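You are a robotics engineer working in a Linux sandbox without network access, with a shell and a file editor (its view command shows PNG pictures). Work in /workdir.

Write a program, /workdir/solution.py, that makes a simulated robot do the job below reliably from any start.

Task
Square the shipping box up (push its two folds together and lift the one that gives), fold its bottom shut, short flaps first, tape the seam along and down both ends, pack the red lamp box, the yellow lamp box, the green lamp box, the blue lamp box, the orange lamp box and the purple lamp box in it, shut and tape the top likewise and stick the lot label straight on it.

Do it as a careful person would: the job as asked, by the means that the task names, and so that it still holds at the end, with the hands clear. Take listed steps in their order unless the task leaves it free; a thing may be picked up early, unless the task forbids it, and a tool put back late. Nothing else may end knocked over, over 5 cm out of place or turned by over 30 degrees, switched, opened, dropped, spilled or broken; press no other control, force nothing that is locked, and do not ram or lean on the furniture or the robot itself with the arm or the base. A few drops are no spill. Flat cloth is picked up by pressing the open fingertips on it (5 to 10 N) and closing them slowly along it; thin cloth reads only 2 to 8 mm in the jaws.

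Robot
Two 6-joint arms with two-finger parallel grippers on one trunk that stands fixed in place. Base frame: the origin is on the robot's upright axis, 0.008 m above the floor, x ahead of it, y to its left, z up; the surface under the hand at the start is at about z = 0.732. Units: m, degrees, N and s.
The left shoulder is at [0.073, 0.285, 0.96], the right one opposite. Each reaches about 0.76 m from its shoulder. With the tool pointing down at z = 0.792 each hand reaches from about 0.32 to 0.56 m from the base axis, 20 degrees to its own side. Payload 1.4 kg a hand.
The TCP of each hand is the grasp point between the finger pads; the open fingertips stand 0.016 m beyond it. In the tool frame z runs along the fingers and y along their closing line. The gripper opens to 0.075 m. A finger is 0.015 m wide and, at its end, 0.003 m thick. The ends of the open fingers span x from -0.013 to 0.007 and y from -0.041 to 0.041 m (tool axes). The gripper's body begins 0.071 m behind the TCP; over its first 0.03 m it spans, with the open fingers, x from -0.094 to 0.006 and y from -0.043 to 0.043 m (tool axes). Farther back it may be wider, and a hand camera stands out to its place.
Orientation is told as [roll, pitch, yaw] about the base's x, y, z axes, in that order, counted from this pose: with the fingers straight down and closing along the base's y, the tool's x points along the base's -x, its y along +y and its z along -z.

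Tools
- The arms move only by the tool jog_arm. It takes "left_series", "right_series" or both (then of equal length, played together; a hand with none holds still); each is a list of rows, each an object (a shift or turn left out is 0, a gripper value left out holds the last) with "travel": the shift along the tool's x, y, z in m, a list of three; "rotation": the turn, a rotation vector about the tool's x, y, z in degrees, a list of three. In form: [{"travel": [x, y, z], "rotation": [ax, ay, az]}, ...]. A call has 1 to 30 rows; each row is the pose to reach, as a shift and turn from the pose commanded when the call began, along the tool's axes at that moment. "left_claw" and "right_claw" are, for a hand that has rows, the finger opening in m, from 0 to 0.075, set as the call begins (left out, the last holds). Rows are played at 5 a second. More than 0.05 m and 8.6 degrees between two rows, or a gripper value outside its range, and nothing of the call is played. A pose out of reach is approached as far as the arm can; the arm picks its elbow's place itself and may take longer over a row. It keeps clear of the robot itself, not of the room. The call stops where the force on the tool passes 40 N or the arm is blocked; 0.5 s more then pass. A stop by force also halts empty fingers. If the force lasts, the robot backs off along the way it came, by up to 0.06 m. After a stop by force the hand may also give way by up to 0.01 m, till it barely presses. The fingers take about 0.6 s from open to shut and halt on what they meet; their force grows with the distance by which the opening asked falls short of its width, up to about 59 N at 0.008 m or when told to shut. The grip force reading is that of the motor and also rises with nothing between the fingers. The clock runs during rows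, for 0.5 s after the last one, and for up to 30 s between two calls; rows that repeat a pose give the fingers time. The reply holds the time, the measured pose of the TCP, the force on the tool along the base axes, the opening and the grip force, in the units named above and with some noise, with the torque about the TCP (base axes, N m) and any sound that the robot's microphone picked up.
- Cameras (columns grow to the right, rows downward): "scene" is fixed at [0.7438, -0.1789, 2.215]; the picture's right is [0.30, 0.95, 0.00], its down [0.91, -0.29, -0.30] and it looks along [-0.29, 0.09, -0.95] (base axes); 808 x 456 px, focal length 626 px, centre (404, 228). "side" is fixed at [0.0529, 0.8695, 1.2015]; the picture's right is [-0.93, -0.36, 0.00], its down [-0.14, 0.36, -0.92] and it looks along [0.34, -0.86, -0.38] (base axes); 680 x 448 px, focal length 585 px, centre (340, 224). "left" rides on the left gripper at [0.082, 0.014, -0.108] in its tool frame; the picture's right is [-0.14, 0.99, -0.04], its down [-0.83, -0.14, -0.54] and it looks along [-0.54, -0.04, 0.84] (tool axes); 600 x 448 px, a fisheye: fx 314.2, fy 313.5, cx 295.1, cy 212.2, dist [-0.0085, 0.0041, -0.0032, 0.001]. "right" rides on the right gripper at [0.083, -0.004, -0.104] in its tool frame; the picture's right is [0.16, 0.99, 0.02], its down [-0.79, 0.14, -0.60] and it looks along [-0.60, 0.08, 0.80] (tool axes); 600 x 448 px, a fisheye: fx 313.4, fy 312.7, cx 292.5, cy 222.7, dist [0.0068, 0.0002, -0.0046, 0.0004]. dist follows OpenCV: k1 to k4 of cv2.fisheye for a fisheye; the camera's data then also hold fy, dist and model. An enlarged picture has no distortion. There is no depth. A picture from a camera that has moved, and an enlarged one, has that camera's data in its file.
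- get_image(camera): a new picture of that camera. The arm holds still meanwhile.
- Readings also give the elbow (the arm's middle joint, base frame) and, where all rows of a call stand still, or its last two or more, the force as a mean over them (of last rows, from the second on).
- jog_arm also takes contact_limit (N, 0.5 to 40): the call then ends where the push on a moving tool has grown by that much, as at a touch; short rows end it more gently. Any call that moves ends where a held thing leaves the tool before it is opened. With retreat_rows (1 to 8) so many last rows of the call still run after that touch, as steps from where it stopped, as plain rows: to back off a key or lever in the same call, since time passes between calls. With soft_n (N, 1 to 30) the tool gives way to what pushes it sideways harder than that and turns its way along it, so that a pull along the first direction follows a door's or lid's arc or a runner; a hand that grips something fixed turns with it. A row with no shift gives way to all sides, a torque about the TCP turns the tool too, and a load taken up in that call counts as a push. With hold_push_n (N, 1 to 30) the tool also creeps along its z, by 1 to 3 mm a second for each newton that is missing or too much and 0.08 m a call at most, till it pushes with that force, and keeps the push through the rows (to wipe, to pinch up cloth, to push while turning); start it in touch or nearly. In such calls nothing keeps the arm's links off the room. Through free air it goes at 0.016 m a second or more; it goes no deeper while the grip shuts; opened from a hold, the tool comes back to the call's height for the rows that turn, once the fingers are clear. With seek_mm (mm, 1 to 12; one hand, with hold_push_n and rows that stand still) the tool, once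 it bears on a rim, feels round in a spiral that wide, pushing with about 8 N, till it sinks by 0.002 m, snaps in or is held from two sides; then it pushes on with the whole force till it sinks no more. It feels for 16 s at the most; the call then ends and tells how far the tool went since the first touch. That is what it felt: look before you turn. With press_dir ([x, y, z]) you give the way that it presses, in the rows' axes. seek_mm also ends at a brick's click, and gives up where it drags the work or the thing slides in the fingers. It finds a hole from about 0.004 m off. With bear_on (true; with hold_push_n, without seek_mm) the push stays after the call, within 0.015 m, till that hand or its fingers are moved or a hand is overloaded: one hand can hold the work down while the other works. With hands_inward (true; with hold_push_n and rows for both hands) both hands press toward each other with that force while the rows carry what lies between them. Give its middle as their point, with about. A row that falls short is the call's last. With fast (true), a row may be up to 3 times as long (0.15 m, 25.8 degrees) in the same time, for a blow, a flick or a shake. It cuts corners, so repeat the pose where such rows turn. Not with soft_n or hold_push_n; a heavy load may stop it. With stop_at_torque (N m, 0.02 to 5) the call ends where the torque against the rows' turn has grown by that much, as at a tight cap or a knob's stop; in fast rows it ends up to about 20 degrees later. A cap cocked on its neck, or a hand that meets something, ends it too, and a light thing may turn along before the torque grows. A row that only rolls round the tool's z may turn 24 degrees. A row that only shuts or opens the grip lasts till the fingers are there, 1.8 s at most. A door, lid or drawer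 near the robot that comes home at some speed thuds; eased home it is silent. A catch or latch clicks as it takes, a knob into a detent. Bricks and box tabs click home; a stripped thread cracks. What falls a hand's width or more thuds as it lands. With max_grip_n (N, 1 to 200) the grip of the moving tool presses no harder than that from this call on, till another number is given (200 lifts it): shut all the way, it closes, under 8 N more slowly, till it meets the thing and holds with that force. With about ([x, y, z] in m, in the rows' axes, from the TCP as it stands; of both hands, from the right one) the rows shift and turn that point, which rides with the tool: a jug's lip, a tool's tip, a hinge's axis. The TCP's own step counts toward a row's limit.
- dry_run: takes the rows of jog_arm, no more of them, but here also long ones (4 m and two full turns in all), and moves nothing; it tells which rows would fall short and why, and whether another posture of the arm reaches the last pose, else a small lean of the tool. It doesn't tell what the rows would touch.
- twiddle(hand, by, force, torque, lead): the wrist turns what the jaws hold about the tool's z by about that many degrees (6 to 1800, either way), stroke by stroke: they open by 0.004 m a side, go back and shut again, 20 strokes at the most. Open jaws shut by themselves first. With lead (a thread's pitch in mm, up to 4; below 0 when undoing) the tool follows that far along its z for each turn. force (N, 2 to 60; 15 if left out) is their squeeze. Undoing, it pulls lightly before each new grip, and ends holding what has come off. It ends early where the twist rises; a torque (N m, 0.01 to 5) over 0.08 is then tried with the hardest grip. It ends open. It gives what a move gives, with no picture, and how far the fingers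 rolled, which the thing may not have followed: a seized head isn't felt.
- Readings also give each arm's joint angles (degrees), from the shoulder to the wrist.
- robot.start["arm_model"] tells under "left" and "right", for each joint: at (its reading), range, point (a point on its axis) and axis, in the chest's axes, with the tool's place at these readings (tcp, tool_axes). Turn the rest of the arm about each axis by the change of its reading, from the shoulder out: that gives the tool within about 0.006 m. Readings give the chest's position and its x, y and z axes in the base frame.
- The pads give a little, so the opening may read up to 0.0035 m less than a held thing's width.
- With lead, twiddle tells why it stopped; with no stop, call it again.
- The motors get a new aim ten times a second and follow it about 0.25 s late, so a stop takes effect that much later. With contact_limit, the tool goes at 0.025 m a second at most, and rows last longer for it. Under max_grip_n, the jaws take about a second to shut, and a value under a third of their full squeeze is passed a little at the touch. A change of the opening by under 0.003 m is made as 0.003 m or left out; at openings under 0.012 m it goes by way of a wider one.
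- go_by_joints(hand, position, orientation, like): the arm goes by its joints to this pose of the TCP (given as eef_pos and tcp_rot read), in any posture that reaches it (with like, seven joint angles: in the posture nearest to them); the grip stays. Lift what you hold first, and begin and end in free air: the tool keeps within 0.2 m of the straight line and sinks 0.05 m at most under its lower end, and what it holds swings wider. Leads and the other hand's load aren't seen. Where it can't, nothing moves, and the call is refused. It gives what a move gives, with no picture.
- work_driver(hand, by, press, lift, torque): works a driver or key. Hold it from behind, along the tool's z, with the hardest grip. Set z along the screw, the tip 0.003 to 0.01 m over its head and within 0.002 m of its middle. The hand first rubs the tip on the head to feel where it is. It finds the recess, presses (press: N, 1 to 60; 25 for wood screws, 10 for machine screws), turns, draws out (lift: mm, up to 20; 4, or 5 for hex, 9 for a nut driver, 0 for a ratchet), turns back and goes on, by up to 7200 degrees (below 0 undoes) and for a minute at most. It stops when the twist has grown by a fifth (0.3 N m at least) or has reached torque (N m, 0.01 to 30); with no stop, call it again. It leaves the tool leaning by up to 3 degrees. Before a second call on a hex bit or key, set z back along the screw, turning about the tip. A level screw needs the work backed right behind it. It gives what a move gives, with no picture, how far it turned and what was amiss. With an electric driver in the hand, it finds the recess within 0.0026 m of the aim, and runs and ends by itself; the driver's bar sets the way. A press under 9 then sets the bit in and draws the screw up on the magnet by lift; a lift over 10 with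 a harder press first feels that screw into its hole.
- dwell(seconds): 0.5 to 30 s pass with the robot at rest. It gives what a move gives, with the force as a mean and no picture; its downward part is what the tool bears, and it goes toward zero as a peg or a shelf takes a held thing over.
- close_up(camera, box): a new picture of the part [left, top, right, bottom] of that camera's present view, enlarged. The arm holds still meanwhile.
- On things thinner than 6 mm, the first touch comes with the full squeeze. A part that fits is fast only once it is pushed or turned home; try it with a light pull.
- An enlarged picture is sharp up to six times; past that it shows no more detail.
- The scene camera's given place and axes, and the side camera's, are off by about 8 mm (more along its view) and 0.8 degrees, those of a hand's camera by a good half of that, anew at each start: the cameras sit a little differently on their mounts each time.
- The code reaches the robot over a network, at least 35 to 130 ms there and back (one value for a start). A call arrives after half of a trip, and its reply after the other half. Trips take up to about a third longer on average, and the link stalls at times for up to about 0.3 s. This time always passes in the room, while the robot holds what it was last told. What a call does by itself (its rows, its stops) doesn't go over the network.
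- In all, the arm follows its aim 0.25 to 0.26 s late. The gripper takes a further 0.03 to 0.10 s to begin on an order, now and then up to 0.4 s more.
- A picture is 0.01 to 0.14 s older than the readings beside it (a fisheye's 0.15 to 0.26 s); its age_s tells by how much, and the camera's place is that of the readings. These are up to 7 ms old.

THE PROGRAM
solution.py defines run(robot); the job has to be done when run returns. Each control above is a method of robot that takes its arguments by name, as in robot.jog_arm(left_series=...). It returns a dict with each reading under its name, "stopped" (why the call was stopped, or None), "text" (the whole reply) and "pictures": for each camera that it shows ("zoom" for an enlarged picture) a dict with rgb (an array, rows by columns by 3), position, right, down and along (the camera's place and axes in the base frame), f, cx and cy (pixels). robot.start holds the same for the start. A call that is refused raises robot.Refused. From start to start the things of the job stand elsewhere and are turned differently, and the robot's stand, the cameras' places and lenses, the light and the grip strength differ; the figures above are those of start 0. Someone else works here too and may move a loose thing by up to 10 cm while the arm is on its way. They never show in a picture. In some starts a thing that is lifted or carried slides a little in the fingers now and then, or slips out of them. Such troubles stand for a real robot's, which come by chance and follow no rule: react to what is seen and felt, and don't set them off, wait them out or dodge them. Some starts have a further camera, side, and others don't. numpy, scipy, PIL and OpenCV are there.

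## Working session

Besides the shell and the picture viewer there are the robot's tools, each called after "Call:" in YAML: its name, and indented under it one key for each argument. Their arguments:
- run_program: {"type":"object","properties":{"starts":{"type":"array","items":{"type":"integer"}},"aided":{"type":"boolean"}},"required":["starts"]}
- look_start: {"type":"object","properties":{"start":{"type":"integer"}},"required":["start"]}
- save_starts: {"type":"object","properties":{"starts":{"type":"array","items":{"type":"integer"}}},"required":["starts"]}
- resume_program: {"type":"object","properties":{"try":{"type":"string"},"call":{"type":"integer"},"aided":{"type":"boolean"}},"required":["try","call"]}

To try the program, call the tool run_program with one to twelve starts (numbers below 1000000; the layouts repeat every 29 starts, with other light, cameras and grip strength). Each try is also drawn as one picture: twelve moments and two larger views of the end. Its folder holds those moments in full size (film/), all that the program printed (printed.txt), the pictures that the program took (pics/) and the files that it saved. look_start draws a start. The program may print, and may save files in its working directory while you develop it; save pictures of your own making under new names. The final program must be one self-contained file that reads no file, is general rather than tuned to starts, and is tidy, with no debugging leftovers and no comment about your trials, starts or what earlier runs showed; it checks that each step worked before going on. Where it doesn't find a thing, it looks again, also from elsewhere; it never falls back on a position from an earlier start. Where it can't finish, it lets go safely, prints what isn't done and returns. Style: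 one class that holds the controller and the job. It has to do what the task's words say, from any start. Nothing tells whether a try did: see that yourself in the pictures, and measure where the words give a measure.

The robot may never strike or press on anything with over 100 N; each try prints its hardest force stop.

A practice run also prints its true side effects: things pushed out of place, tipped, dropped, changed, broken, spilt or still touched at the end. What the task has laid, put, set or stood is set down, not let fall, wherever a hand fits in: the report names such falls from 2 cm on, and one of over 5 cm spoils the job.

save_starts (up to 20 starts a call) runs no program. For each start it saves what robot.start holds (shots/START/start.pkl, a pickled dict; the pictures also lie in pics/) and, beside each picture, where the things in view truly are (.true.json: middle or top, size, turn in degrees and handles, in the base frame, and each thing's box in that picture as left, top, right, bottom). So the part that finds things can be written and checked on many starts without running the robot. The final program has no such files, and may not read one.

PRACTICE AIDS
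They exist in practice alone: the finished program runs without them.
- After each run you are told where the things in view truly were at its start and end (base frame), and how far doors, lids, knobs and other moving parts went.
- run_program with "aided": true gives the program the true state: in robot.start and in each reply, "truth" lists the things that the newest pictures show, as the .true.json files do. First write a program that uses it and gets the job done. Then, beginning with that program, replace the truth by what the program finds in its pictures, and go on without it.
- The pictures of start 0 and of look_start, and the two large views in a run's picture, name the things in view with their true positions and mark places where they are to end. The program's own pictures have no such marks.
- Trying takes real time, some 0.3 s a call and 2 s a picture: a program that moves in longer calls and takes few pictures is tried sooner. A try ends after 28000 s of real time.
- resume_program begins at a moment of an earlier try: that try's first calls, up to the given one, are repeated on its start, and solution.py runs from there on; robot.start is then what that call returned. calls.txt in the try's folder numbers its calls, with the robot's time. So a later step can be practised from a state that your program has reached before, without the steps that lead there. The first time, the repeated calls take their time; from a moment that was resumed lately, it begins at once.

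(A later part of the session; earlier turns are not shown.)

```bash
cd /workdir && cat src/30_vision.py src/35_shapes.py src/38_calib.py
```

```text
    # ------------------------------------------------------------------ seeing

    def mount_of(self, camera, picture):
        """A camera's given place and axes: in the base frame, or in that of the hand that it rides on."""
        p = np.array(picture["position"], float)
        R = Rotation.from_matrix(np.stack([picture[key] for key in ("right", "down", "along")], 1)).as_matrix()
        if camera in HANDS:
            tip, axes = self.read_pose(camera)
            return axes.T @ (p - tip), axes.T @ R
        return p, R

    def camera_pose(self, camera, q=None):
        """A camera's true place and axes; that of a hand's camera when the joints read q."""
        (p, R), error = self.mounts[camera], self.camera_errors[camera]
        p, R = p + R @ error[:3], R @ spin(error[3:])
        if camera in HANDS:
            hand = self.pose_at(camera, q)
            return hand.p + hand.R @ p, hand.R @ R
        return p, R

    def view_of(self, camera, picture):
        return SimpleNamespace(
            camera=camera, rgb=np.ascontiguousarray(picture["rgb"]), q=self.joints(camera) if camera in HANDS else None,
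            focal=vec(picture["f"], picture.get("fy", picture["f"])), centre=vec(picture["cx"], picture["cy"]),
            fisheye=picture["dist"] if picture.get("model") == "fisheye" else None,
            postures=[(hand, self.joints(hand), self.opening(hand)) for hand in HANDS])

    def project(self, view, points):
        p, R = self.camera_pose(view.camera, view.q)
        seen = (points - p) @ R
        flat, depth = seen[..., :2], seen[..., 2:]
        if view.fisheye is None:
            return view.centre + view.focal * flat / np.maximum(depth, 0.01)
        radius = np.linalg.norm(flat, axis=-1, keepdims=True) + 1e-12
        angle = np.arctan2(radius, depth)
        return view.centre + view.focal * flat / radius * angle * np.polyval([*view.fisheye[::-1], 1], angle ** 2)

    def look(self, camera, points=None):
        """A new picture; with points, one that is enlarged round them."""
        if camera in HANDS:
            self.call("dwell", seconds=0.5)
        if points is None:
            return self.view_of(camera, self.call("get_image", camera=camera)["pictures"][camera])
        whole = self.view_of(camera, self.lenses[camera])
        size = vec(*whole.rgb.shape[1::-1])
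        pixels = self.project(whole, np.asarray(points))
        half = size / 2 * np.clip((np.ptp(pixels, axis=0) / size).max(), 1 / 5, 0.9)
        middle = np.clip((pixels.min(0) + pixels.max(0)) / 2, half, size - half)
        box = [int(edge) for edge in (*(middle - half), *(middle + half))]
        return self.view_of(camera, self.call("close_up", camera=camera, box=box)["pictures"]["zoom"])

    @staticmethod
    def sample(image, pixels):
        maps = np.float32(pixels).reshape(-1, pixels.shape[-2], 2)
        values = cv2.remap(image, maps, None, cv2.INTER_LINEAR)
        return values.reshape(pixels.shape[:-1] + image.shape[2:])

    @staticmethod
    def smooth(view):
        return cv2.GaussianBlur(np.float32(view.rgb), (0, 0), 1.0)

    @staticmethod
    def tint(rgb):
        """A colour without its brightness."""
        return (rgb + 1) / (rgb + 1).sum(-1, keepdims=True)

    def likeness(self, view, colour, tolerance, darkest=0.3):
        """A picture that is 1 where the view has this colour in any light and -1 where it hasn't."""
        rgb = self.smooth(view)
        off = np.linalg.norm(self.tint(rgb) - self.tint(colour), axis=-1) / tolerance
        bright = rgb.sum(-1) / colour.sum() / darkest
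        return np.float32(np.clip(3 * np.minimum(1 - off, bright - 1), -1, 1))

    def hues(self, view):
        """A view's hue, saturation and value, and the table's hue in it."""
        hue, saturation, value = np.moveaxis(cv2.cvtColor(self.smooth(view) / 255, cv2.COLOR_RGB2HSV), -1, 0)
        table = np.median(np.r_[185, hue[(hue > 150) & (hue < 214) & (saturation > 0.55) & (value > 0.2)]])
        return hue, saturation, value, table

    def hue_likeness(self, view, name, palest=0.33):
        """Like likeness, for one of the strong colours. Where another of them shows, it is 0."""
        hue, saturation, value, table = self.hues(view)
        strong = np.min([(saturation - palest) / 0.05, (value - 0.13) / 0.03, np.abs(hue - table) / 2 - 3.5], 0)
        fits = {other: np.clip(np.minimum(strong, 4 - np.abs(wrap(hue - middle)) / 3), -1, 1)
                for other, middle in HUES.items()}
        return np.float32(np.maximum(fits.pop(name), np.minimum(np.max(list(fits.values()), 0), 0)))

    def shaded_card(self, view):
        """Like likeness, for card that may stand in the shade and take on the table's colour."""
        return self.likeness(view, self.card[view.camera], 0.08, 0.1)

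    def unhidden(self, view):
        """A picture that is 0 where an arm may be in the way and 1 elsewhere."""
        mask = np.ones(view.rgb.shape[:2], np.float32)
        eye, axes = self.camera_pose(view.camera, view.q)
        balls = np.vstack([self.balls(hand, q, claw, loaded=False) for hand, q, claw in view.postures])
        balls = balls[(balls[:, :3] - eye) @ axes[:, 2] > 0.07]
        radii = (balls[:, 3] + 0.006) * view.focal[0] / np.linalg.norm(balls[:, :3] - eye, axis=1)
        for pixel, radius in zip(np.clip(self.project(view, balls[:, :3]), -9999, 9999), radii):
            cv2.circle(mask, (int(pixel[0]), int(pixel[1])), int(radius), 0, -1)
        return mask

    def outline(self, view, solids, spacing=5):
        """The silhouette of convex solids: its mask, and points on its edge with their outward normals.

        The points are given as weights on the solids' corners, so that they move with these.
        """
        eye = self.camera_pose(view.camera, view.q)[0]
        points = np.vstack(solids)
        mask = np.zeros(view.rgb.shape[:2], np.uint8)
        pick, first, weights, normals = np.eye(len(points)), 0, [], []
        for solid in solids:
            seen = (solid - eye) @ frame(solid.mean(0) - eye, vec(0.6, 0.8, 0.1))
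            ring = first + cv2.convexHull(np.float32(seen[:, :2] / seen[:, 2:]), returnPoints=False)[:, 0]
            first += len(solid)
            pixels, rim = self.project(view, points[ring]), []
            lengths = np.linalg.norm(np.roll(pixels, -1, 0) - pixels, axis=1)
            for a, b, length in zip(ring, np.roll(ring, -1), lengths):
                line = np.linspace(pick[a], pick[b], min(int(length / spacing), 40) + 2)
                rim.append(self.project(view, line @ points))
                weights.append(line[1:-1])
                normals.append(unit(rim[-1][2:] - rim[-1][:-2])[:, ::-1] * (1, -1))
            cv2.fillPoly(mask, [np.int32(np.clip(np.vstack(rim), -9999, 9999) * 16)], 1, shift=4)
        weights, normals = np.vstack(weights), np.vstack(normals)
        pixels = self.project(view, weights @ points)
        beyond = self.sample(mask, pixels[:, None] + normals[:, None] * vec(2, 4, 7)[:, None])
        keep = ~beyond.any(1) & ((pixels > 6) & (pixels < vec(*mask.shape[::-1]) - 7)).all(1)
        return mask, weights[keep], normals[keep]

    def edges(self, view, likeness, solids, reach):
        """Where the picture shows the edge of a silhouette, sought up to reach pixels to both sides."""
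        _, weights, normals = self.outline(view, solids)
        found = SimpleNamespace(view=view, weights=weights, normals=normals, pixels=normals, sought=0)
        if not len(weights):
            return found
        pixels = self.project(view, weights @ np.vstack(solids))
        width = 4 + reach // 4
        offsets = np.arange(-reach - width, reach + width + 1)
        lines = pixels[:, None] + normals[:, None] * offsets[:, None]
        visible = self.sample(self.unhidden(view), lines) > 0.99
        sums = np.cumsum(self.sample(likeness, lines) * visible, 1)
        steps = (2 * sums[:, width:-width] - sums[:, :-2 * width] - sums[:, 2 * width:]) / width
        best = np.argmax(steps - 0.3 * np.abs(offsets[width:-width]) / reach, 1)
        rows = np.arange(len(best))
        slopes = np.linalg.norm(np.gradient(self.sample(self.smooth(view), lines), axis=1), axis=2)
        near = best[:, None] + width + np.arange(-3, 5)
        slopes = slopes[rows[:, None], near] ** 3 + 1e-9
        pixels = pixels + normals * ((slopes * offsets[near]).sum(1) / slopes.sum(1))[:, None]
        good = steps[rows, best] > 1.15
        found.weights, found.normals, found.pixels = weights[good], normals[good], pixels[good]
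        found.sought = visible[:, reach:-reach].all(1).sum()
        return found

    def misfit(self, edges, solids):
        """How many pixels the solids' silhouette lies off the edges found."""
        return ((self.project(edges.view, edges.weights @ np.vstack(solids)) - edges.pixels) * edges.normals).sum(1)

    def fit(self, views, likenesses, shape, guess, spreads, reaches=(16, 8, 4)):
        """The numbers at which shape(numbers) best fits the views, and the share of its edge that is met."""
        guess, spreads = np.array(guess, float), np.array(spreads, float)
        steps = np.zeros(len(guess))
        for reach in reaches:
            solids = shape(guess + steps * spreads)
            found = [self.edges(view, likeness, solids, reach) for view, likeness in zip(views, likenesses)]

            def misses(trial):
                moved = shape(guess + trial * spreads)
                off = np.concatenate([self.misfit(edges, moved) for edges in found]) * 4 / reach
                return np.r_[0.6 * np.sign(off) * np.sqrt(np.log1p(off ** 2)), trial]
            steps = least_squares(misses, steps, max_nfev=15, ftol=1e-4).x
        solids = shape(guess + steps * spreads)
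        met = sum((np.abs(self.misfit(edges, solids)) < 2.5).sum() for edges in found)
        return guess + steps * spreads, met / max(20, sum(edges.sought for edges in found))

    def search(self, view, likeness, shape, guess, reach, yaws, depth=0):
        """The place within reach of the guess and the yaw at which shape(x, y, yaw, ...) best covers its colour.

        Sides that reach depth below the shape may have any colour.
        """
        likeness = likeness * self.unhidden(view)
        eye = self.camera_pose(view.camera, view.q)[0]
        best, best_score = guess, -np.inf
        for yaw in yaws:
            solids = shape(vec(*guess[:2], yaw, *guess[3:]))
            points = np.vstack(solids)
            middle, extent = (points.min(0) + points.max(0)) / 2, np.ptp(points, axis=0)
            cell = max(0.0015, extent.max() / 70)
            span, extra = int((0.75 * np.linalg.norm(extent) + depth / 2) / cell), int(reach / cell) + 1
            ticks = np.arange(-span - extra, span + extra + 1) * cell
            grid = middle + ticks[:, None, None] * X + ticks[None, :, None] * Y
            inside, body = np.zeros((2, 2 * span + 1, 2 * span + 1), np.float32)
            for solid in solids:
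                for mask, points in ((inside, solid), (body, np.vstack([solid, solid - depth * Z]))):
                    cast = eye + (points - eye) * ((middle[2] - eye[2]) / (points[:, 2:] - eye[2]))
                    cv2.fillConvexPoly(mask, cv2.convexHull(np.int32(np.round((cast - middle)[:, 1::-1] / cell + span))), 1)
            template = inside + body - cv2.dilate(body, np.ones((7, 7)))
            scores = cv2.matchTemplate(self.sample(likeness, self.project(view, grid)), template, cv2.TM_CCORR)
            score = scores.max() / np.abs(template).sum()
            if score > best_score:
                shift = (np.array(np.unravel_index(scores.argmax(), scores.shape)) - extra) * cell
                best, best_score = vec(*(guess[:2] + shift), yaw, *guess[3:]), score
        return best, best_score

    @staticmethod
    def patch(centre, half_x, half_y, cell=0.005):
        """A level grid of points round a centre."""
        xs, ys = np.arange(-half_x, half_x + 1e-9, cell), np.arange(-half_y, half_y + 1e-9, cell)
        return centre + xs[:, None, None] * X + ys[None, :, None] * Y

    # ------------------------------------------------------------------ the things' shapes

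    @staticmethod
    def carton(centre, R, corner=90, upper=(0, 0, 0, 0), lower=(0, 0, 0, 0)):
        """The carton's panels. R holds u, a and the tube's axis; flaps count front, right, back, left."""
        u, a, axis = R.T
        slant = mix(corner, u, a)
        blocks = []
        for side, along, over in zip(range(4), (u, slant, -u, -slant), (-slant, u, slant, -u)):
            length, apart = (WIDTH, LENGTH) if side % 2 else (LENGTH, WIDTH)
            height = HEIGHT - 2 * BOARD * (side % 2)
            outward = np.cross(along, axis)
            middle = centre + apart / 2 * over + BOARD / 2 * outward
            blocks.append(Block(middle, frame(axis, outward), vec(length, BOARD, height) / 2))
            for end, angle in ((axis, upper[side]), (-axis, lower[side])):
                flap = mix(angle, end, -outward)
                blocks.append(Block(middle + height / 2 * end + FLAP / 2 * flap, frame(flap, np.cross(flap, along)),
                                    vec(length - 0.006, BOARD, FLAP) / 2))
        return blocks

    def lying_carton(self, x, y, yaw, corner=2):
        """The carton on its front wall, whose middle is at x, y."""
        u = mix(yaw, X, Y)
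        centre = vec(x, y, self.table + BOARD) + WIDTH / 2 * mix(corner, u, Z)
        return self.carton(centre, np.stack([u, Z, np.cross(u, Z)], 1), corner)

    def flat_faces(self, place):
        """The faces of the flat carton that the light falls on, with their rounded edges."""
        blocks = [block._replace(half=block.half + (0.0012, 0, 0.0017)) for block in self.lying_carton(*place)]
        return ([corners(block._replace(half=block.half - 0.012 * X)) for block in blocks[:6]]
                + [corners(block)[[2, 3, 6, 7]] for block in blocks[6:]])

    def lying_gun(self, place):
        """The front end of the handle and the gun's axes: x along the handle, z along the roll's axle."""
        return vec(*place[:2], self.table + GUN_HALF), spin(place[2] * Z)

    @staticmethod
    def gun_faces(p, R):
        """The gun's blue parts: the handle and the face of the hub."""
        hub = HUB + 0.025 * Z + 0.0365 * mix(np.arange(0, 360, 15)[:, None], X, Y)
        handle = [corners(HANDLE._replace(half=HANDLE.half - 0.004 * (1 - axis))) for axis in (X, Y, Z)]
        return [p + np.vstack(handle) @ R.T, p + hub @ R.T]

    @staticmethod
    def gun_blocks(p, R):
        parts = [HANDLE, Block(vec(0.138, -0.008, 0), spin(-35 * Z), vec(0.055, 0.022, GUN_HALF)),
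                 Block(HUB, np.eye(3), vec(0.055, 0.04, GUN_HALF)), Block(HUB, np.eye(3), vec(0.04, 0.055, GUN_HALF))]
        return [Block(p + R @ part.centre, R @ part.R, part.half) for part in parts]

    def lamp_block(self, place):
        x, y, yaw, side, height = place
        return Block(vec(x, y, self.table + height / 2), spin(yaw * Z), vec(side, side, height) / 2)

    def label_block(self, place):
        return Block(vec(*place[:2], self.table + place[3]), spin(place[2] * Z), LABEL / 2)

    def feeder_block(self, place):
        R = spin(place[2] * Z)
        return Block(vec(*place[:2], self.table) + R @ (0, 0.039, FEEDER[2] / 2), R, FEEDER / 2)

    def standing_carton(self, place, flaps):
        """The squared carton with these angles of its upper flaps: on its other flaps, or on its shut bottom."""
        blocks = self.carton(vec(*place[:2], self.table + self.rim - HEIGHT / 2), spin(place[2] * Z), place[3], flaps)
        return [block for i, block in enumerate(blocks) if self.rim > HEIGHT + FLAP / 2 or i % 3 != 2]

    # ------------------------------------------------------------------ calibration

    def viewpoints(self, hand, points, count, farthest=0.42):
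        """Postures, as unlike each other as can be, from which a hand's camera sees the points."""
        arm = self.arms[hand]
        q = self.random.uniform(np.maximum(arm.low + 5, (-75, -45, 0, -70, 30, -110)),
                                np.minimum(arm.high - 5, (75, 80, 160, 90, 150, 110)), (60000, 6))
        eyes, axes = self.camera_pose(hand, q)
        sight = points.mean(0) - eyes
        seen = (points - eyes[:, None]) @ axes
        across, down = np.moveaxis(np.degrees(np.arctan2(seen[..., :2], seen[..., 2:])), -1, 0)
        good = ((np.abs(across) < 50) & (down > -40) & (down < 36)).all(1) & (unit(sight)[:, 2] < -0.6)
        q, distance = q[good], np.linalg.norm(sight[good], axis=1)
        good = (self.clearance(hand, q) > 0.035) & self.faces_outward(hand, q)
        q, distance = q[good], distance[good]
        if len(q) < count:
            return q
        q = q[distance <= max(farthest, np.percentile(distance, 40))]
        chosen = [q[np.abs(q - self.joints(hand)).max(1).argmin()]]
        while len(chosen) < count:
            apart = np.linalg.norm((q[:, None] - chosen) * (1, 0.7, 0.7, 1, 1, 0.5), axis=2)
            chosen.append(q[apart.min(1).argmax()])
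        return sorted(chosen, key=lambda posture: posture[5])

    def card_likeness(self, view, points):
        """Where a view shows card, whose colour in this camera is read off at the points."""
        pixels = self.project(view, points)
        rgb = self.sample(self.smooth(view), pixels)[self.sample(self.unhidden(view), pixels) > 0.5]
        rgb = rgb[(np.linalg.norm(self.tint(rgb) - self.tint(self.card[view.camera]), axis=1) < 0.07) & (rgb[:, 0] > 60)]
        if len(rgb) > 20:
            self.card[view.camera] = np.median(rgb, 0)
        return self.likeness(view, self.card[view.camera], 0.028, 0.4)

    def adjust(self, views, place):
        """Finds the joints' zero errors, the cameras' errors and the table's height from views of the flat carton."""
        def shape(numbers):
            self.table, self.camera_errors["scene"] = numbers[3], numbers[4:10]
            for hand, part in zip(HANDS, numbers[10:].reshape(2, 15)):
                arm, upright = self.arms[hand], vec(0, 25, 90, 65, 90, 0)
                arm.offsets, self.camera_errors[hand] = part[:6], part[9:]
                arm.shift = part[6:9] - np.diff(self.chain(hand, upright + [0 * arm.offsets, arm.offsets])[2], axis=0)[0]
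            return self.flat_faces(numbers[:3])

        middle = self.patch(vec(*place[:2], self.table) + WIDTH / 2 * mix(place[2], X, Y), 0.08, 0.1)
        likenesses = [self.card_likeness(view, middle) for view in views]
        spreads = np.r_[0.05, 0.05, 5, 0.02, 0.008, 0.008, 0.015, [0.6] * 3,
                        [0.4, 0.12, 0.12, 3, 3, 3, 0.002, 0.002, 0.002, 0.004, 0.004, 0.008, 0.4, 0.4, 0.4] * 2]
        numbers, met = self.fit(views, likenesses, shape, np.r_[place, self.table, np.zeros(36)], spreads, (40, 24, 12, 6, 4))
        return numbers[:3], met

    def calibrate(self):
        """Brings both arms and their cameras into line with the scene camera."""
        guess, reach = vec(0.47, 0.06, -90), 0.25
        for _ in range(3):
            place = self.locate("carton", "left", guess, reach)
            u = mix(place[2], X, Y)
            sheet = Block(vec(*place[:2], self.table) + WIDTH / 2 * u, frame(Z, np.cross(Z, u)), vec(0.16, 0.11, 0))
            around = corners(sheet._replace(half=1.45 * sheet.half))
            views = [self.look("scene", around)]
            for hand in HANDS:
                for q in self.viewpoints(hand, corners(sheet), 8):
                    self.travel(hand, self.pose_at(hand, q))
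                    views.append(self.look(hand))
                self.stand_back(hand)
            place, met = self.adjust(views, place)
            guess, reach = self.locate("carton", "left", place, 0.12), 0.12
            if met > 0.6 and np.linalg.norm((guess - place) * (1, 1, 0.003)) < 0.005:
                return
        raise RuntimeError("the cameras don't agree on where the carton lies")

    def feel_table(self, hand):
        """Sets the fingertips on a bare spot of the table, and so finds their true height."""
        spots = self.patch(vec(0.42, 0.2 * SIDE[hand], self.table), 0.14, 0.34, 0.02).reshape(-1, 3)
        spots = spots[self.on_map(self.inland, spots) > 0.025]
        touch = max((aim(spot, spin((heading(spot - self.arms[hand].base) + roll) * Z) @ DOWN)
                     for spot in spots for roll in (-80, 0, 80)),
                    key=lambda goal: self.ease(hand, [goal], (), 0) - abs(goal.p[1]))
        self.travel(hand, shifted(touch, 0.04 * Z), 0)
        self.move({hand: [shifted(touch, -0.015 * Z)]}, 0.008)
        error = self.pose(hand).p[2] - self.table
        self.move({hand: [shifted(touch, 0.06 * Z)]})
        if abs(error) > 0.011:
            raise RuntimeError("the table isn't felt where it is seen")
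        self.arms[hand].shift = self.arms[hand].shift - error * Z
        self.stand_back(hand)
```

```bash
cd /workdir && cat src/40_survey.py src/50_gun.py src/55_square.py src/99_end.py
```

```text
    # ------------------------------------------------------------------ finding the things

    def learn_card_colour(self, view):
        pixels = self.project(view, self.patch(vec(0.48, 0, self.table), 0.26, 0.36))
        rgb = self.sample(self.smooth(view), pixels)[self.sample(self.unhidden(view), pixels) > 0.5]
        tint = self.tint(rgb)
        warm = (tint[:, 0] > tint[:, 2] + 0.02) & (tint[:, 1] > tint[:, 2] + 0.015) & (tint[:, 2] > 0.2)
        self.card = dict.fromkeys(self.lenses, np.median(rgb[warm & (rgb[:, 0] > 0.6 * np.percentile(rgb[:, 0], 90))], 0))

    def spot_carton(self, view, guess, reach):
        """The place of the lying carton. A guess with a fourth number is of one that has been opened by that angle."""
        def shape(place):
            return [corners(block) for block in self.lying_carton(*place)]
        flat = len(guess) == 3
        likeness = self.likeness(view, self.card[view.camera], 0.028, 0.4) if flat else self.shaded_card(view)
        place, score = self.search(view, likeness, shape, guess, reach, guess[2] + np.arange(-51, 52, 3))
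        place, met = self.fit([view], [likeness], self.flat_faces if flat else shape, place, (0.02, 0.02, 5, 20)[:len(guess)])
        return place if score > 0.4 and met > 0.5 else None

    def spot_gun(self, view, guess, reach):
        def shape(place):
            return self.gun_faces(*self.lying_gun(place))
        likeness = np.where(self.hue_likeness(view, "blue") > 0, np.float32(1), np.float32(-1))
        place, score = self.search(view, likeness, shape, guess, reach, np.arange(-180, 180, 6))
        place, met = self.fit([view], [likeness], shape, place, (0.01, 0.01, 10), (8, 4))
        return place if score > 0.5 and met > 0.5 else None

    def spot_label(self, view, guess, reach):
        def shape(place):
            return [corners(self.label_block(place))]
        size = np.ptp(self.project(view, shape(guess)[0]), axis=0).mean()
        likeness = self.likeness(view, self.card[view.camera] * PAPER, 0.03, 0.45)
        likeness = cv2.morphologyEx(likeness, cv2.MORPH_CLOSE, np.ones((2 * int(size / 14) + 1,) * 2))
        place, score = self.search(view, likeness, shape, guess, reach, np.arange(-180, 0, 6))
        place, met = self.fit([view], [likeness], shape, place, (0.01, 0.01, 10, 0.001), (8, 4))
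        return place if score > 0.5 and met > 0.55 else None

    def spot_lamp(self, name, view, guess, reach):
        """The place of a lamp box by its top, which glare may make pale."""
        def top(place):
            return [corners(self.lamp_block(place))[1::2]]
        size = min(150, np.ptp(self.project(view, top(guess)[0]), axis=0).mean())
        kernel, light = np.ones((2 * int(size / 12) + 1,) * 2), self.smooth(view).max(-1)
        for palest in (0.33, 0.2):
            likeness = self.hue_likeness(view, name, palest)
            place, score = self.search(view, cv2.morphologyEx(likeness, cv2.MORPH_CLOSE, kernel), top, guess, reach,
                                       np.arange(0, 90, 10), LAMP_HEIGHT)
            middle = self.project(view, self.patch(top(place)[0].mean(0), 0.015, 0.015, 0.002))
            lit = np.clip(20 * (light / (1 + np.percentile(self.sample(light, middle), 35)) - 0.8), -1, likeness)
            place, met = self.fit([view], [cv2.morphologyEx(np.float32(lit), cv2.MORPH_CLOSE, kernel)], top, place,
                                  (0.01, 0.01, 20, 0.001, 0.0003), (int(size / 8) + 3, 4))
            if score > 0.55 and met > 0.55:
                return place
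        return None

    def looks(self, hand, area, near):
        """Views of an area: as things stand, with the arm out of the way, and from its hand."""
        if near:
            yield self.look(hand)
        yield self.look("scene", area)
        self.stand_back(hand, area)
        yield self.look("scene", area)
        for middle in area[[12, 6, 8, 18, 16]]:
            for q in self.viewpoints(hand, middle + (area - area.mean(0)) / 4, 2, 0.35):
                self.travel(hand, self.pose_at(hand, q))
                yield self.look(hand)

    def locate(self, name, hand, guess=None, reach=0.13, near=False):
        """Finds a thing that lies within reach of where it was last seen, or of a guess."""
        spot, size = {"carton": (self.spot_carton, 0.2), "gun": (self.spot_gun, 0.08),
                      "label": (self.spot_label, 0.04)}.get(name, (partial(self.spot_lamp, name), 0.02))
        guess = self.places[name] if guess is None else guess
        area = self.patch(vec(*guess[:2], self.table + 0.05), reach + size, reach + size, (reach + size) / 2)
        for view in self.looks(hand, area.reshape(-1, 3), near):
            place = spot(view, guess, reach)
            if place is not None:
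                return self.note(name, place)
        raise RuntimeError(f"the {name}{' lamp box' * (name in HUES)} isn't to be seen")

    def note(self, name, place):
        """Keeps a thing's place in mind, also as an obstacle."""
        self.places[name] = place
        if name == "carton":
            self.obstacles[name] = self.lying_carton(*place)
        elif name == "gun":
            self.obstacles[name] = self.gun_blocks(*self.lying_gun(place))
        elif name == "label":
            self.obstacles.update(label=[self.label_block(place)], feeder=[self.feeder_block(place)])
        else:
            self.obstacles[name] = [self.lamp_block(place)]
        return place

    def map_table(self, views):
        """Maps the table's top and what stands on it besides the things of the job."""
        def distances(mask):
            return MAP_CELL * cv2.distanceTransform(np.uint8(~mask), cv2.DIST_L2, 5)

        def wide_parts(mask, *size):
            return cv2.morphologyEx(np.uint8(mask), cv2.MORPH_OPEN, np.ones(size)) > 0

        grid = self.patch(vec(*(MAP_CORNER + (0.6, 1)), self.table), 0.6, 1, MAP_CELL)
        bare, covered = np.zeros((2,) + grid.shape[:2], bool)
        for view in views:
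            pixels = self.project(view, grid)
            hue, saturation, value, table = self.hues(view)
            things = self.outline(view, [corners(block._replace(half=block.half + 0.015))
                                         for name in (*self.places, "feeder") for block in self.obstacles[name]])[0]
            seen = self.unhidden(view)
            bare |= self.sample(seen * (np.abs(hue - table) < 12) * (saturation > 0.35) * (value > 0.06), pixels) > 0.5
            covered |= self.sample(seen * (1 - things), pixels) > 0.5
        rim = cv2.convexHull(np.int32(np.argwhere(wide_parts(bare & (grid[..., 0] > 0.2), 5, 5))[:, ::-1]))
        top = cv2.fillConvexPoly(np.zeros(bare.shape, np.uint8), rim, 1) > 0
        low = wide_parts(top & covered & ~bare, 3, 3)
        tall = wide_parts(low | (~top & (grid[..., 0] > 0.7)), 11, 45)
        self.inland, self.clutter = distances(~top), [(distances(low), FEEDER[2]), (distances(tall), 0.27)]
        R = spin(-wrap(cv2.minAreaRect(rim)[2], 90) * Z)
        wall = (grid[top] @ R[:, 1]).min() - 0.04
        self.obstacles["room"] = [Block((wall - 0.5) * R[:, 1] + Z, R, vec(2, 0.5, 1))]
        self.obstacles["table"] = [Block(vec(0.8, 0, self.table - 0.5), np.eye(3), vec(0.6, 1, 0.5))]

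    def survey(self):
        """Finds everything that the job needs."""
        for hand in HANDS:
            self.stand_back(hand)
        self.learn_card_colour(self.look("scene"))
        self.calibrate()
        self.locate("gun", "left", vec(0.46, 0.33, 0), 0.26)
        self.locate("label", "left", vec(0.46, 0.48, 0, FEEDER[2]), 0.24)
        for name in HUES:
            self.locate(name, "right", vec(0.5, -0.34, 0, LAMP_SIDE, LAMP_HEIGHT), 0.3)
        self.map_table([self.look("scene")])
        for hand in HANDS:
            self.feel_table(hand)

    # ------------------------------------------------------------------ taking things up and setting them down

    def choose(self, score, bounds, rounds=15, crowd=8):
        """The numbers within these bounds that score best."""
        return differential_evolution(lambda numbers: -score(numbers), bounds, strategy="randtobest1bin", maxiter=rounds, tol=1e-3,
                                      popsize=crowd, seed=self.random, polish=False).x

    def take(self, name, hand, grasp_at, claw, force, width):
        """Shuts a hand on a thing, after a last look from close by. grasp_at gives the aim for the thing's place."""
        for _ in range(5):
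            grasp = grasp_at(self.places[name])
            self.travel(hand, shifted(grasp, 0.08 * Z), claw)
            grasp = grasp_at(self.locate(name, hand, near=True))
            above, now = shifted(grasp, 0.08 * Z), self.pose(hand)
            if np.linalg.norm(above.p - now.p) > 0.02 or np.linalg.norm(unspin(above.R @ now.R.T)) > 12:
                continue
            self.move({hand: [shifted(grasp, 0.05 * Z), grasp]})
            self.grip(hand, 0, force)
            if abs(self.opening(hand) - width) < 0.007:
                return grasp
            self.grip(hand, claw)
            self.move({hand: [above]})
        raise RuntimeError(f"the {hand} hand gets no hold of the {name}{' lamp box' * (name in HUES)}")

    def bear(self, name, hand, centre, weight):
        """From now on the thing moves with the hand."""
        p, R = self.pose(hand)[:2]
        balls = wire(self.obstacles.pop(name))
        balls[:, :3] = (balls[:, :3] - p) @ R
        self.arms[hand].load = SimpleNamespace(name=name, balls=balls, centre=(centre - p) @ R, weight=weight)

    def set_down(self, hand, goal, place, claw):
        """Lowers what a hand bears till it stands, and lets go."""
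        arm = self.arms[hand]
        self.move({hand: [shifted(goal, 0.012 * Z)]})
        self.move({hand: [goal]}, 0.004)
        self.note(arm.load.name, place)
        arm.load = None
        self.move({hand: [shifted(goal, -0.002 * Z)]})
        self.grip(hand, claw)

    def gun_aim(self, p, R, hold=None, force=ZERO):
        """The aim that gives the gun this pose, pressing with its roller."""
        hold = hold or self.gun_hold
        return aim(p + R @ hold.p, R @ hold.R, force, p + R @ ROLLER)

    @staticmethod
    def gun_holds(for_taping):
        """Poses of the hand on the handle, in the gun's frame. For taping, its camera is on the roller's side."""
        axes = [spin(-lean * Y) @ frame(-Z, -Y if for_taping else Y) for lean in ((32,) if for_taping else (22, 33, 44))]
        return [aim(vec(-0.0265, 0, -0.004) + TIP * R[:, 2], R) for R in axes]

    def gun_ease(self, place, hold):
        grasp = self.gun_aim(*self.lying_gun(place), hold)
        return self.ease("left", [grasp, shifted(grasp, 0.08 * Z)], ("gun", "arm"), 0.05)

    def take_gun(self, hold):
        self.gun_hold = hold
        grasp = self.take("gun", "left", lambda place: self.gun_aim(*self.lying_gun(place)), 0.05, 200, 0.021)
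        p, R = self.lying_gun(self.places["gun"])
        self.bear("gun", "left", p + R @ GUN_CENTRE, GUN_WEIGHT)
        self.move({"left": [shifted(grasp, 0.04 * Z)]})

    def lay_gun(self, place):
        goal = self.gun_aim(*self.lying_gun(place))
        self.travel("left", shifted(goal, 0.04 * Z))
        self.set_down("left", goal, place, 0.05)
        self.move({"left": [shifted(goal, 0.08 * Z)]})

    def shift_gun(self, place):
        self.take_gun(max(self.gun_holds(False),
                          key=lambda hold: min(self.gun_ease(end, hold) for end in (self.places["gun"], place))))
        self.lay_gun(place)

    def parking_place(self):
        """A place beside the work where the gun lies so that it can be taken for taping."""
        def place_of(numbers):
            radius, azimuth, turn = numbers
            return vec(*(self.arms["left"].base + radius * mix(azimuth, X, Y))[:2], azimuth + turn + 62 * np.sign(turn))

        def score(numbers):
            place = place_of(numbers)
            p, R = self.lying_gun(place)
            balls = wire(self.gun_blocks(p, R))
            footing = self.on_map(self.inland, p + vec(ZERO, HUB, ROLLER) @ R.T) - (0.01, 0.06, 0.02)
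            free = min(1, footing.min() / 0.01, self.gap(balls, ("gun", "table")) / 0.01 - 1)
            aside = 4 * min(0.3, balls[:, 1].min()) - 0.3 * np.linalg.norm(place[:2] - self.places["gun"][:2])
            if free < 0:
                return free + aside - 2
            plain = max(min(self.gun_ease(place, hold), start) for hold, start in holds)
            return free + aside + min(plain, self.gun_ease(place, self.gun_holds(True)[0]))

        holds = [(hold, self.gun_ease(self.places["gun"], hold)) for hold in self.gun_holds(False)]
        return place_of(max((self.choose(score, [(0.3, 0.6), azimuths, (-45, 45)], 20, 12)
                             for azimuths in ((-15, 20), (20, 55))), key=score))

    # ------------------------------------------------------------------ squaring the carton up

    def fold_aims(self, place, points, tilts, leans, squeeze=0, down=0):
        """Aims with the shut fingertips on the two folds, which lie at these points (along u, up)."""
        u, a = mix(place[2], X, Y), mix(place[2], Y, -X)
        tips = [vec(*place[:2], self.table) + along * u + up * Z for along, up in points]
        push = squeeze * unit(tips[1] - tips[0])
        return {hand: aim(tip, spin(lean * u) @ spin(-SIDE[hand] * tilt * a) @ frame(-Z, -u), force)
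                for hand, tip, tilt, lean, force in zip(HANDS, tips, tilts, leans, (push - down * Z, -push))}

    def opening_aims(self, place, leans, rise, tip=0):
        """The right wall stands at rise degrees, and the front wall is tipped up off the table."""
        hinge = vec(LENGTH / 2 + 0.002, 0.003)
        points = [hinge + 0.222 * mix(tip, -X, Y)[:2] - (0, 0.003), hinge + 0.149 * mix(rise, X, Y)[:2]]
        tilts = np.interp(tip, (0, 15, 40, 55), (28, 40, 40, 45)), np.interp(rise + tip, (25, 88, 128, 143), (15, 45, 45, 49))
        leans = np.maximum(leans, (np.interp(tip, (0, 45), (8, 20)), np.interp(rise, (25, 90), (15, 25))))
        return self.fold_aims(place, points, tilts, leans, np.interp(rise, (25, 60), (6, 3)), 3 * (tip == 0))

    def move_both(self, steps, step=0.01, turn=4):
        self.move({hand: [aims[hand] for aims in steps] for hand in HANDS}, step, turn)

    def ease_of_both(self, steps, ignore):
        return min(self.ease(hand, [aims[hand] for aims in steps], ("arm", *ignore), 0) for hand in HANDS)

    def lift_aim(self, crease, yaw, pitch, skew, depth=0.047):
        """A pinch on a long flap that points down toward its crease by pitch degrees."""
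        u, inward = mix(yaw, X, Y), mix(pitch, mix(yaw, Y, -X), -Z)
        return aim(crease - (FLAP - depth) * inward, frame(mix(skew, inward, u), np.cross(u, inward)))

    def upper_crease(self, place):
        corner = place[3] if len(place) > 3 else 90
        return (vec(*place[:2], self.table + 1.5 * BOARD) + WIDTH * mix(corner, mix(place[2], X, Y), Z)
                - HEIGHT / 2 * mix(place[2], Y, -X))

    def lift_ease(self, place, pitch, skew):
        aims = [self.lift_aim(self.upper_crease(place), place[2], pitch, skew, depth) for depth in (0.047, -0.02)]
        return self.ease("left", aims, ("carton", "arm"), 0.05) - (pitch + abs(skew)) / 100

    def squaring_place(self, start):
        """Where the carton is best opened, and how far the hands lean there."""
        def score(numbers):
            place, leans = numbers[:3], numbers[3:]
            way = [self.gap(sheet @ spin(yaw * Z).T @ np.eye(3, 4) + (x, y, 0, 0), ("carton", "table"))
                   for x, y, yaw in np.linspace(start, place, 5)]
            free = min(1, way[-1] / 0.025, self.on_map(self.inland, place) / 0.02 - 3) + 100 * min(0, min(way) - min(way[0], 0.015))
            steps = [self.fold_aims(place, FOLDS, (22, 3), leans)]
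            steps += [self.opening_aims(place, leans, *angles) for angles in ((25, 0), (88, 0), (88, 55))]
            lift = max(self.lift_ease(place, pitch, skew) for pitch, skew in ((5, 0), (15, 12), (20, 20)))
            far = np.linalg.norm((place - start) * (1, 1, 0.003))
            return free + self.ease_of_both(steps, ["carton"]) + lift - far - leans.sum() / 200

        sheet = wire(self.lying_carton(0, 0, 0)[6:])[:, :3]
        numbers = self.choose(score, [(0.4, 0.56), (-0.06, 0.18), (-115, -70), (5, 35), (5, 35)], 15, 6)
        return numbers[:3], numbers[3:]

    def reach_folds(self):
        """Sets the fingertips down just outside the two folds. Gives the hands' tilts and leans."""
        outside = FOLDS + vec((-0.011, 0.003), (0.011, 0.003))

        def aims(numbers):
            return self.fold_aims(self.places["carton"], outside, numbers[:2], numbers[2:])

        def score(numbers):
            return (sum(self.ease(hand, [goal], ("carton", "arm"), 0) for hand, goal in aims(numbers).items())
                    - np.abs(numbers - (22, 3, 8, 8)).sum() / 200)

        for _ in range(4):
            numbers = self.choose(score, [(-10, 22), (-25, 10), (0, 40), (0, 40)])
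            planned = aims(numbers)
            for hand, goal in planned.items():
                self.travel(hand, shifted(goal, 0.1 * Z), 0)
            self.locate("carton", "left")
            goals = aims(numbers)
            if all(np.linalg.norm(self.pose(hand).p - goal.p - 0.1 * Z) < 0.015 for hand, goal in goals.items()):
                self.move_both([{hand: shifted(goal, 0.06 * Z) for hand, goal in goals.items()}, goals], 0.015)
                return numbers[:2], numbers[2:]
        raise RuntimeError("the carton doesn't stay in its place")

    def crack_open(self, place, leans):
        """Lifts the right fold a little and pushes the folds together till the carton gives."""
        def apart():
            return np.linalg.norm(self.pose("left").p - self.pose("right").p)

        self.move_both([self.fold_aims(place, FOLDS + vec((0, 0), (0, 0.005)), (22, 3), leans, 5, 3)], 0.006)
        flat = apart()
        raised = [FOLDS[0], FOLDS[0] + flat * mix(9, X, Y)[:2]]
        for squeeze in range(6, 31, 3):
            self.move_both([self.fold_aims(place, raised, (28, 15), np.maximum(leans, (8, 15)), squeeze, 3)], 0.008, 3)
            P(squeeze, flat, apart(), self.pose("left").p, self.pose("right").p)
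            if apart() < flat - 0.008:
                return
            flat = apart()

    def square_up(self):
        tilts, leans = self.reach_folds()
        start, held = self.places["carton"], FOLDS + (0, 0.003)
        place, new_leans = self.squaring_place(start)
        self.move_both([self.fold_aims(start, held, tilts, leans, 4)], 0.005)
        self.move_both([self.fold_aims(start + share * (place - start), held, tilts + share * ((22, 3) - tilts),
                                       leans + share * (new_leans - leans), 4) for share in (0.25, 0.5, 0.75, 1)])
        leans = new_leans
        self.crack_open(place, leans)
        self.move_both([self.opening_aims(place, leans, rise) for rise in (25, 30, 40, 50, 60, 70, 80, 88)])
        tipping = [self.opening_aims(place, leans, 88, tip) for tip in (0, 5, 10, 20, 30, 40, 50, 55)]
        self.move_both(tipping[1:])
        self.call("dwell", seconds=8)
        self.move_both(tipping[-2::-1])
        u = mix(place[2], X, Y)
        self.move_both([{hand: shifted(goal, 0.02 * Z - 0.045 * SIDE[hand] * u) for hand, goal in tipping[0].items()}])
        self.note("carton", vec(*place, 90))
        for hand in HANDS:
            self.stand_back(hand)
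        self.locate("carton", "left")

    def stand_up(self, target):
        """Takes the lying carton by a bottom flap and stands it on its top flaps."""
        place = self.places["carton"]
        pitch, skew = self.choose(lambda angles: self.lift_ease(place, *angles), [(5, 25), (-20, 22)])
        crease, yaw = self.upper_crease(place), place[2]
        pinch = self.lift_aim(crease, yaw, pitch, skew)
        self.travel("left", shifted(pinch, -0.075 * mix(yaw, Y, -X)), 0.05)
        self.move({"left": [pinch]})
        self.grip("left", 0)
        a = mix(target[2], Y, -X)
        edge = vec(*target[:2], self.table) - (WIDTH + BOARD) / 2 * a
        arc = [self.lift_aim(edge + 0.241 * mix(angle + 39.5, -a, Z), target[2], 66, skew) for angle in (58, 66, 78, 92)]
        self.move({"left": [self.lift_aim(crease + 0.085 * Z, yaw, 50, skew)]}, 0.012)
        self.peek("lifted")
        self.move({"left": [shifted(arc[0], 0.02 * Z)]}, 0.012)
        self.peek("carried")
        self.move({"left": arc[:2]}, 0.006)
        self.peek("set")
        self.grip("left", 0.035)
        self.peek("open")
        self.move({"left": arc[2:]}, 0.008)
        self.peek("stood")
        self.move({"left": [shifted(arc[-1], 0.07 * Z - 0.01 * a)]})
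        del self.obstacles["carton"]


def run(robot):
    BoxPacker(robot).run()
```

```bash
cd /workdir && cat tools/off.py tools/dev.py tools/both.sh tools/ed.py; ls tools dev; cat /tmp/c13.py; cat dev/d2.py
```

```text
"""offline access: from off import *; b,views=replay(run[,key])"""
import sys,os,glob,types; sys.path[:0]=['/workdir/tools']; import build,dev
os.makedirs('/tmp/dry',exist_ok=True); os.chdir('/tmp/dry')
_src=build.source()+open('/workdir/tools/harness.py').read(); open('/tmp/sol.py','w').write(_src); exec(compile(_src,'/tmp/sol.py','exec'))
def replay(run,key='end'):
    d,n,st=dev.getstate(run,key); b=Dev(SimpleNamespace(start={}),pickle.loads(zlib.decompress(st)))
    if not hasattr(b,"card"): b.card=dict.fromkeys(b.lenses,b.colours["card"])
    V=_unpack(pickle.load(open(d+'/log.pkl','rb'))['views'])
    F=sorted([f for f in glob.glob(d+'/pics/*.png') if '/000_' not in f],key=lambda f:int(f.split('/')[-1].split('_')[0]))[-len(V):]
    for v,f in zip(V,F):
        v.rgb=cv2.imread(f)[...,::-1].copy()
        if not hasattr(v,'postures'): c=Dev(SimpleNamespace(start={}),pickle.loads(zlib.decompress(dev.getstate(run,v.n)[2]))); v.postures=[(h,c.joints(h),.075) for h in HANDS]
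    return b,V
def draw(b,v,solids,im=None,col=(0,0,255)):
    im=v.rgb[...,::-1].copy() if im is None else im; _,w,n=b.outline(v,solids,3)
    for p in b.project(v,w@np.vstack(solids)): cv2.circle(im,tuple(np.round(p).astype(int).tolist()),1,col,-1)
    return im
def mont(ims,cols,size=None):
    size=size or ims[0].shape[1::-1]; ims=[cv2.resize(i if i.ndim==3 else cv2.cvtColor(np.uint8(127+127*i),cv2.COLOR_GRAY2BGR),size,interpolation=cv2.INTER_AREA) for i in ims]; ims+=[ims[0]*0]*(-len(ims)%cols)
    cv2.imwrite('/workdir/view/a.png',np.vstack([np.hstack(ims[i:i+cols]) for i in range(0,len(ims),cols)]))
import truth as T
def shot(n):
    """a packer on a saved start whose looks give the start pictures"""
    import dry2
    b=Dev(dry2.Fake(T.start(n))); b.truth=T.truth(n); b.table=min(t['foot_top_z'][0] for t in b.truth.values() if 'foot_top_z' in t)
    return b
def calibrated(run):
    b,V=replay(run); f=f'/tmp/cal_{run}.pkl'
    if not os.path.exists(f): b.flat,m=b.adjust(V[3:],b.flat); pickle.dump(b.state(),open(f,'wb'))
    b=Dev(SimpleNamespace(start={}),pickle.loads(zlib.decompress(pickle.load(open(f,'rb'))))); return b,V
def scene(n):
    """a surveyed packer for a saved start, on the kinematic stand-in"""
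    b=shot(n); v=b.look('scene'); b.learn_card_colour(v); f=f'/workdir/shots/{n}/scene.pkl'; t=b.truth
    if not os.path.exists(f):
        i=t['shipping box inside']; pl={'carton':vec(*(vec(*i['top'])+.049*mix(i['yaw']+90,X,Y))[:2],i['yaw'])}; A=[];B=[]
        def pair(p,q,z): 
            if p is not None and np.linalg.norm(p[:2]-q[:2])<.045: A.append(b.project(v,vec(*p[:2],z))); B.append(vec(*q[:2],z))
        pair(b.spot_carton(v,pl['carton'],.06),pl['carton'],b.table+.01)
        l=t['lot label']; pl['label']=vec(*l['centre'][:2],l['yaw'],.075); pair(b.spot_label(v,pl['label'],.06),pl['label'],b.table+.075)
        for k in HUES:
            l=t.get(k+' lamp box') or T.truth((n+29)%58).get(k+' lamp box') if n<11 or n>28 else t.get(k+' lamp box')
            if l: pl[k]=vec(*l['centre'][:2],l['yaw'],*l['size'][1:]); pair(b.spot_lamp(k,v,pl[k],.05),pl[k],b.table+pl[k][4])
        def r(x): b.camera_errors['scene']=x*(.008,.008,.015,.6,.6,.6); return np.r_[(b.project(v,np.array(B))-A).ravel(),x]
        r(least_squares(r,np.zeros(6),loss='soft_l1').x)
        g=b.spot_gun(v,vec(.46,.33,0),.28)
        if n==12: g=replay('076_start12')[0].places['gun']
        if n==23: c,V=calibrated('075_start23'); g=c.spot_gun(V[1],vec(.46,.33,0),.28)
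        if g is None: sh=lambda p:b.gun_faces(*b.lying_gun(p)); g=b.search(v,b.hue_likeness(v,'blue'),sh,vec(.46,.33,0),.28,np.arange(-90,90,3))[0]
        pl['gun']=g; pickle.dump((b.camera_errors['scene'],pl),open(f,'wb'))
    b.camera_errors['scene'],pl=pickle.load(open(f,'rb'))
    for k,p in pl.items(): b.note(k,p)
    b.map_table([v]); b.top_view=b.sample(v.rgb,b.project(v,b.patch(vec(.5,0,b.table),.4,.75,.0038)))[::-1,::-1,::-1].copy()
    for h in HANDS: b.stand_back(h)
    return b
def plot(b,blocks,col=(0,0,255),im=None):
    im=b.top_view if im is None else im
    for k in blocks: c=corners(k); cv2.polylines(im,[cv2.convexHull(np.int32(np.c_[.75-c[:,1],.9-c[:,0]]/.0038))],True,col)
    return im
def label(im,t): cv2.putText(im,str(t),(3,im.shape[0]-5),0,.42,(255,255,255)); return im
def pretend(b):
    """stand-in that finds things where it believes them to be, and logs the worst room and gap of all moves"""
    b.locate=lambda name,hand,*a,**k:b.places[name]; b.log=[]; mv=b.move
    def move(ways,*a,**k):
        rows=b.between(ways,.02,8); mv(ways,*a,**k); who=[f.name for f in traceback.extract_stack() if f.filename=='/tmp/sol.py' and f.name!='move_both'][-1]
        Q={h:np.array([b.posture(h,g)[0] for g in rows[h]]) for h in ways}
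        for h in ways:
            room=min(b.room(h,g) for g in rows[h]); B=b.balls(h,Q[h])[:,2:]
            gaps={n:min(block_gap(B,x).min() for x in bl) for n,bl in b.obstacles.items() if n not in('carton','box','table')}
            gaps['clutter']=b.gap(B,list(b.obstacles)).min(); o=OTHER[h]; C=[b.command(h,g) for g in rows[h]]
            gaps['arm']=min(ball_gap(b.balls(h,q),b.balls(o,b.command(o,rows[o][i]) if o in ways else b.arms[o].commanded)) for i,q in enumerate(C))-.02
            gaps['table']=block_gap(B,b.obstacles['table'][0]).min()+.012
            n=min(gaps,key=gaps.get); b.log.append((who,h,room,n,gaps[n]))
    b.move=move; b.opening=lambda h:getattr(b,'W',0.021); return b
def issues(b,skip=()):
    o={}
    for who,h,room,n,g in b.log:
        if room<0: k=f'{who}/{h[0]}/room'; o[k]=min(o.get(k,0),round(room))
        if g<.004 and (who,n) not in skip: k=f'{who}/{h[0]}/{n}'; o[k]=min(o.get(k,9),round(g*1000))
    return ' '.join(f'{k}:{v}' for k,v in o.items())
"""dev.py script [runprefix call|tag]: builds solution.py = src + harness + dev/script.py"""
import sys,glob,pickle,base64,os; sys.path[:0]=['/workdir/tools']; import build
def text(script,state=None):
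    return build.source()+open('/workdir/tools/harness.py').read()+f'STATE={state and base64.b64encode(state)!r}\n'+(open('/workdir/tools/logs.py').read() if os.path.exists('/workdir/tools/logs.py') else '')+open(f'/workdir/dev/{script}.py').read()
def getstate(run,key):
    d=glob.glob(f'/workdir/runs/{run}')+glob.glob(f'/workdir/runs/{run}*'); S=pickle.load(open(d[0]+'/log.pkl','rb'))['states']; n=int(key) if str(key).isdigit() else S[key]
    return d[0],n,S[n]
if __name__=='__main__':
    st=None
    if len(sys.argv)>2: d,n,st=getstate(*sys.argv[2:4]); print(d,n)
    open('/workdir/solution.py','w').write(text(sys.argv[1],st))
#!/bin/bash
# runs a script over all layouts on two cores
cd /workdir; export OMP_NUM_THREADS=1 OPENBLAS_NUM_THREADS=1
./py $1 $(seq 0 14) > /tmp/o1 2>&1 & ./py $1 $(seq 15 29) > /tmp/o2 2>&1; wait; cat /tmp/o1 /tmp/o2 | cut -c1-${2:-220}
def sub(f,a,b,n=1):
    f='/workdir/'+f if '/' in f else __import__('glob').glob(f'/workdir/src/{f}*')[0]; s=open(f).read()
    assert s.count(a)>=1 and (n==0 or s.count(a)==n),(f,a,s.count(a)); open(f,'w').write(s.replace(a,b))
def method(f,name,new):
    import re
    f=__import__('glob').glob(f'/workdir/src/{f}*')[0]; s=open(f).read()
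    m=re.search(r'(    @staticmethod\n)?    def %s\(.*?\n\n(?=    def |    @|    # ---|\Z)'%name,s,re.S); assert m,name
    open(f,'w').write(s[:m.start()]+(new.strip('\n')+'\n\n' if new else '')+s[m.end():])
dev:
d1.py
d2.py
d3.py

tools:
both.sh
build.py
cam.py
dev.py
draw.py
dry.py
dry2.py
ed.py
harness.py
last.sh
mk.py
mont.py
off.py
ortho.py
show.py
truth.py
from off import *
for n in map(int,sys.argv[1:]):
    b=pretend(scene(n)); s=b.places['carton']
    try:
        b.shift_gun(b.parking_place()); b.square_up(); p=b.places['carton']; b.stand_up(vec(.45,.03,-72))
    except RuntimeError as e: print(e); p=s
    print(n,'ymin %.2f'%wire(b.gun_blocks(*b.lying_gun(b.places['gun'])))[:,1].min(),*s.round(2),'->',*p[:3].round(2),issues(b,[('take','gun'),('lay_gun','gun'),('set_down','gun')]))
def main(s):
    s.survey(); s.mark('surveyed')
    P('table',round(s.table,4),min(t['foot_top_z'][0] for t in s.truth.values() if 'foot_top_z' in t))
    for k,p in s.places.items():
        t=s.truth.get({'carton':'shipping box','gun':'tape gun','label':'lot label'}.get(k,k+' lamp box'))
        P(k,p.round(3),t and ((1000*(p[:2]-t['centre'][:2])).round(),round(wrap(p[2]-t['yaw'],90),1)))
```

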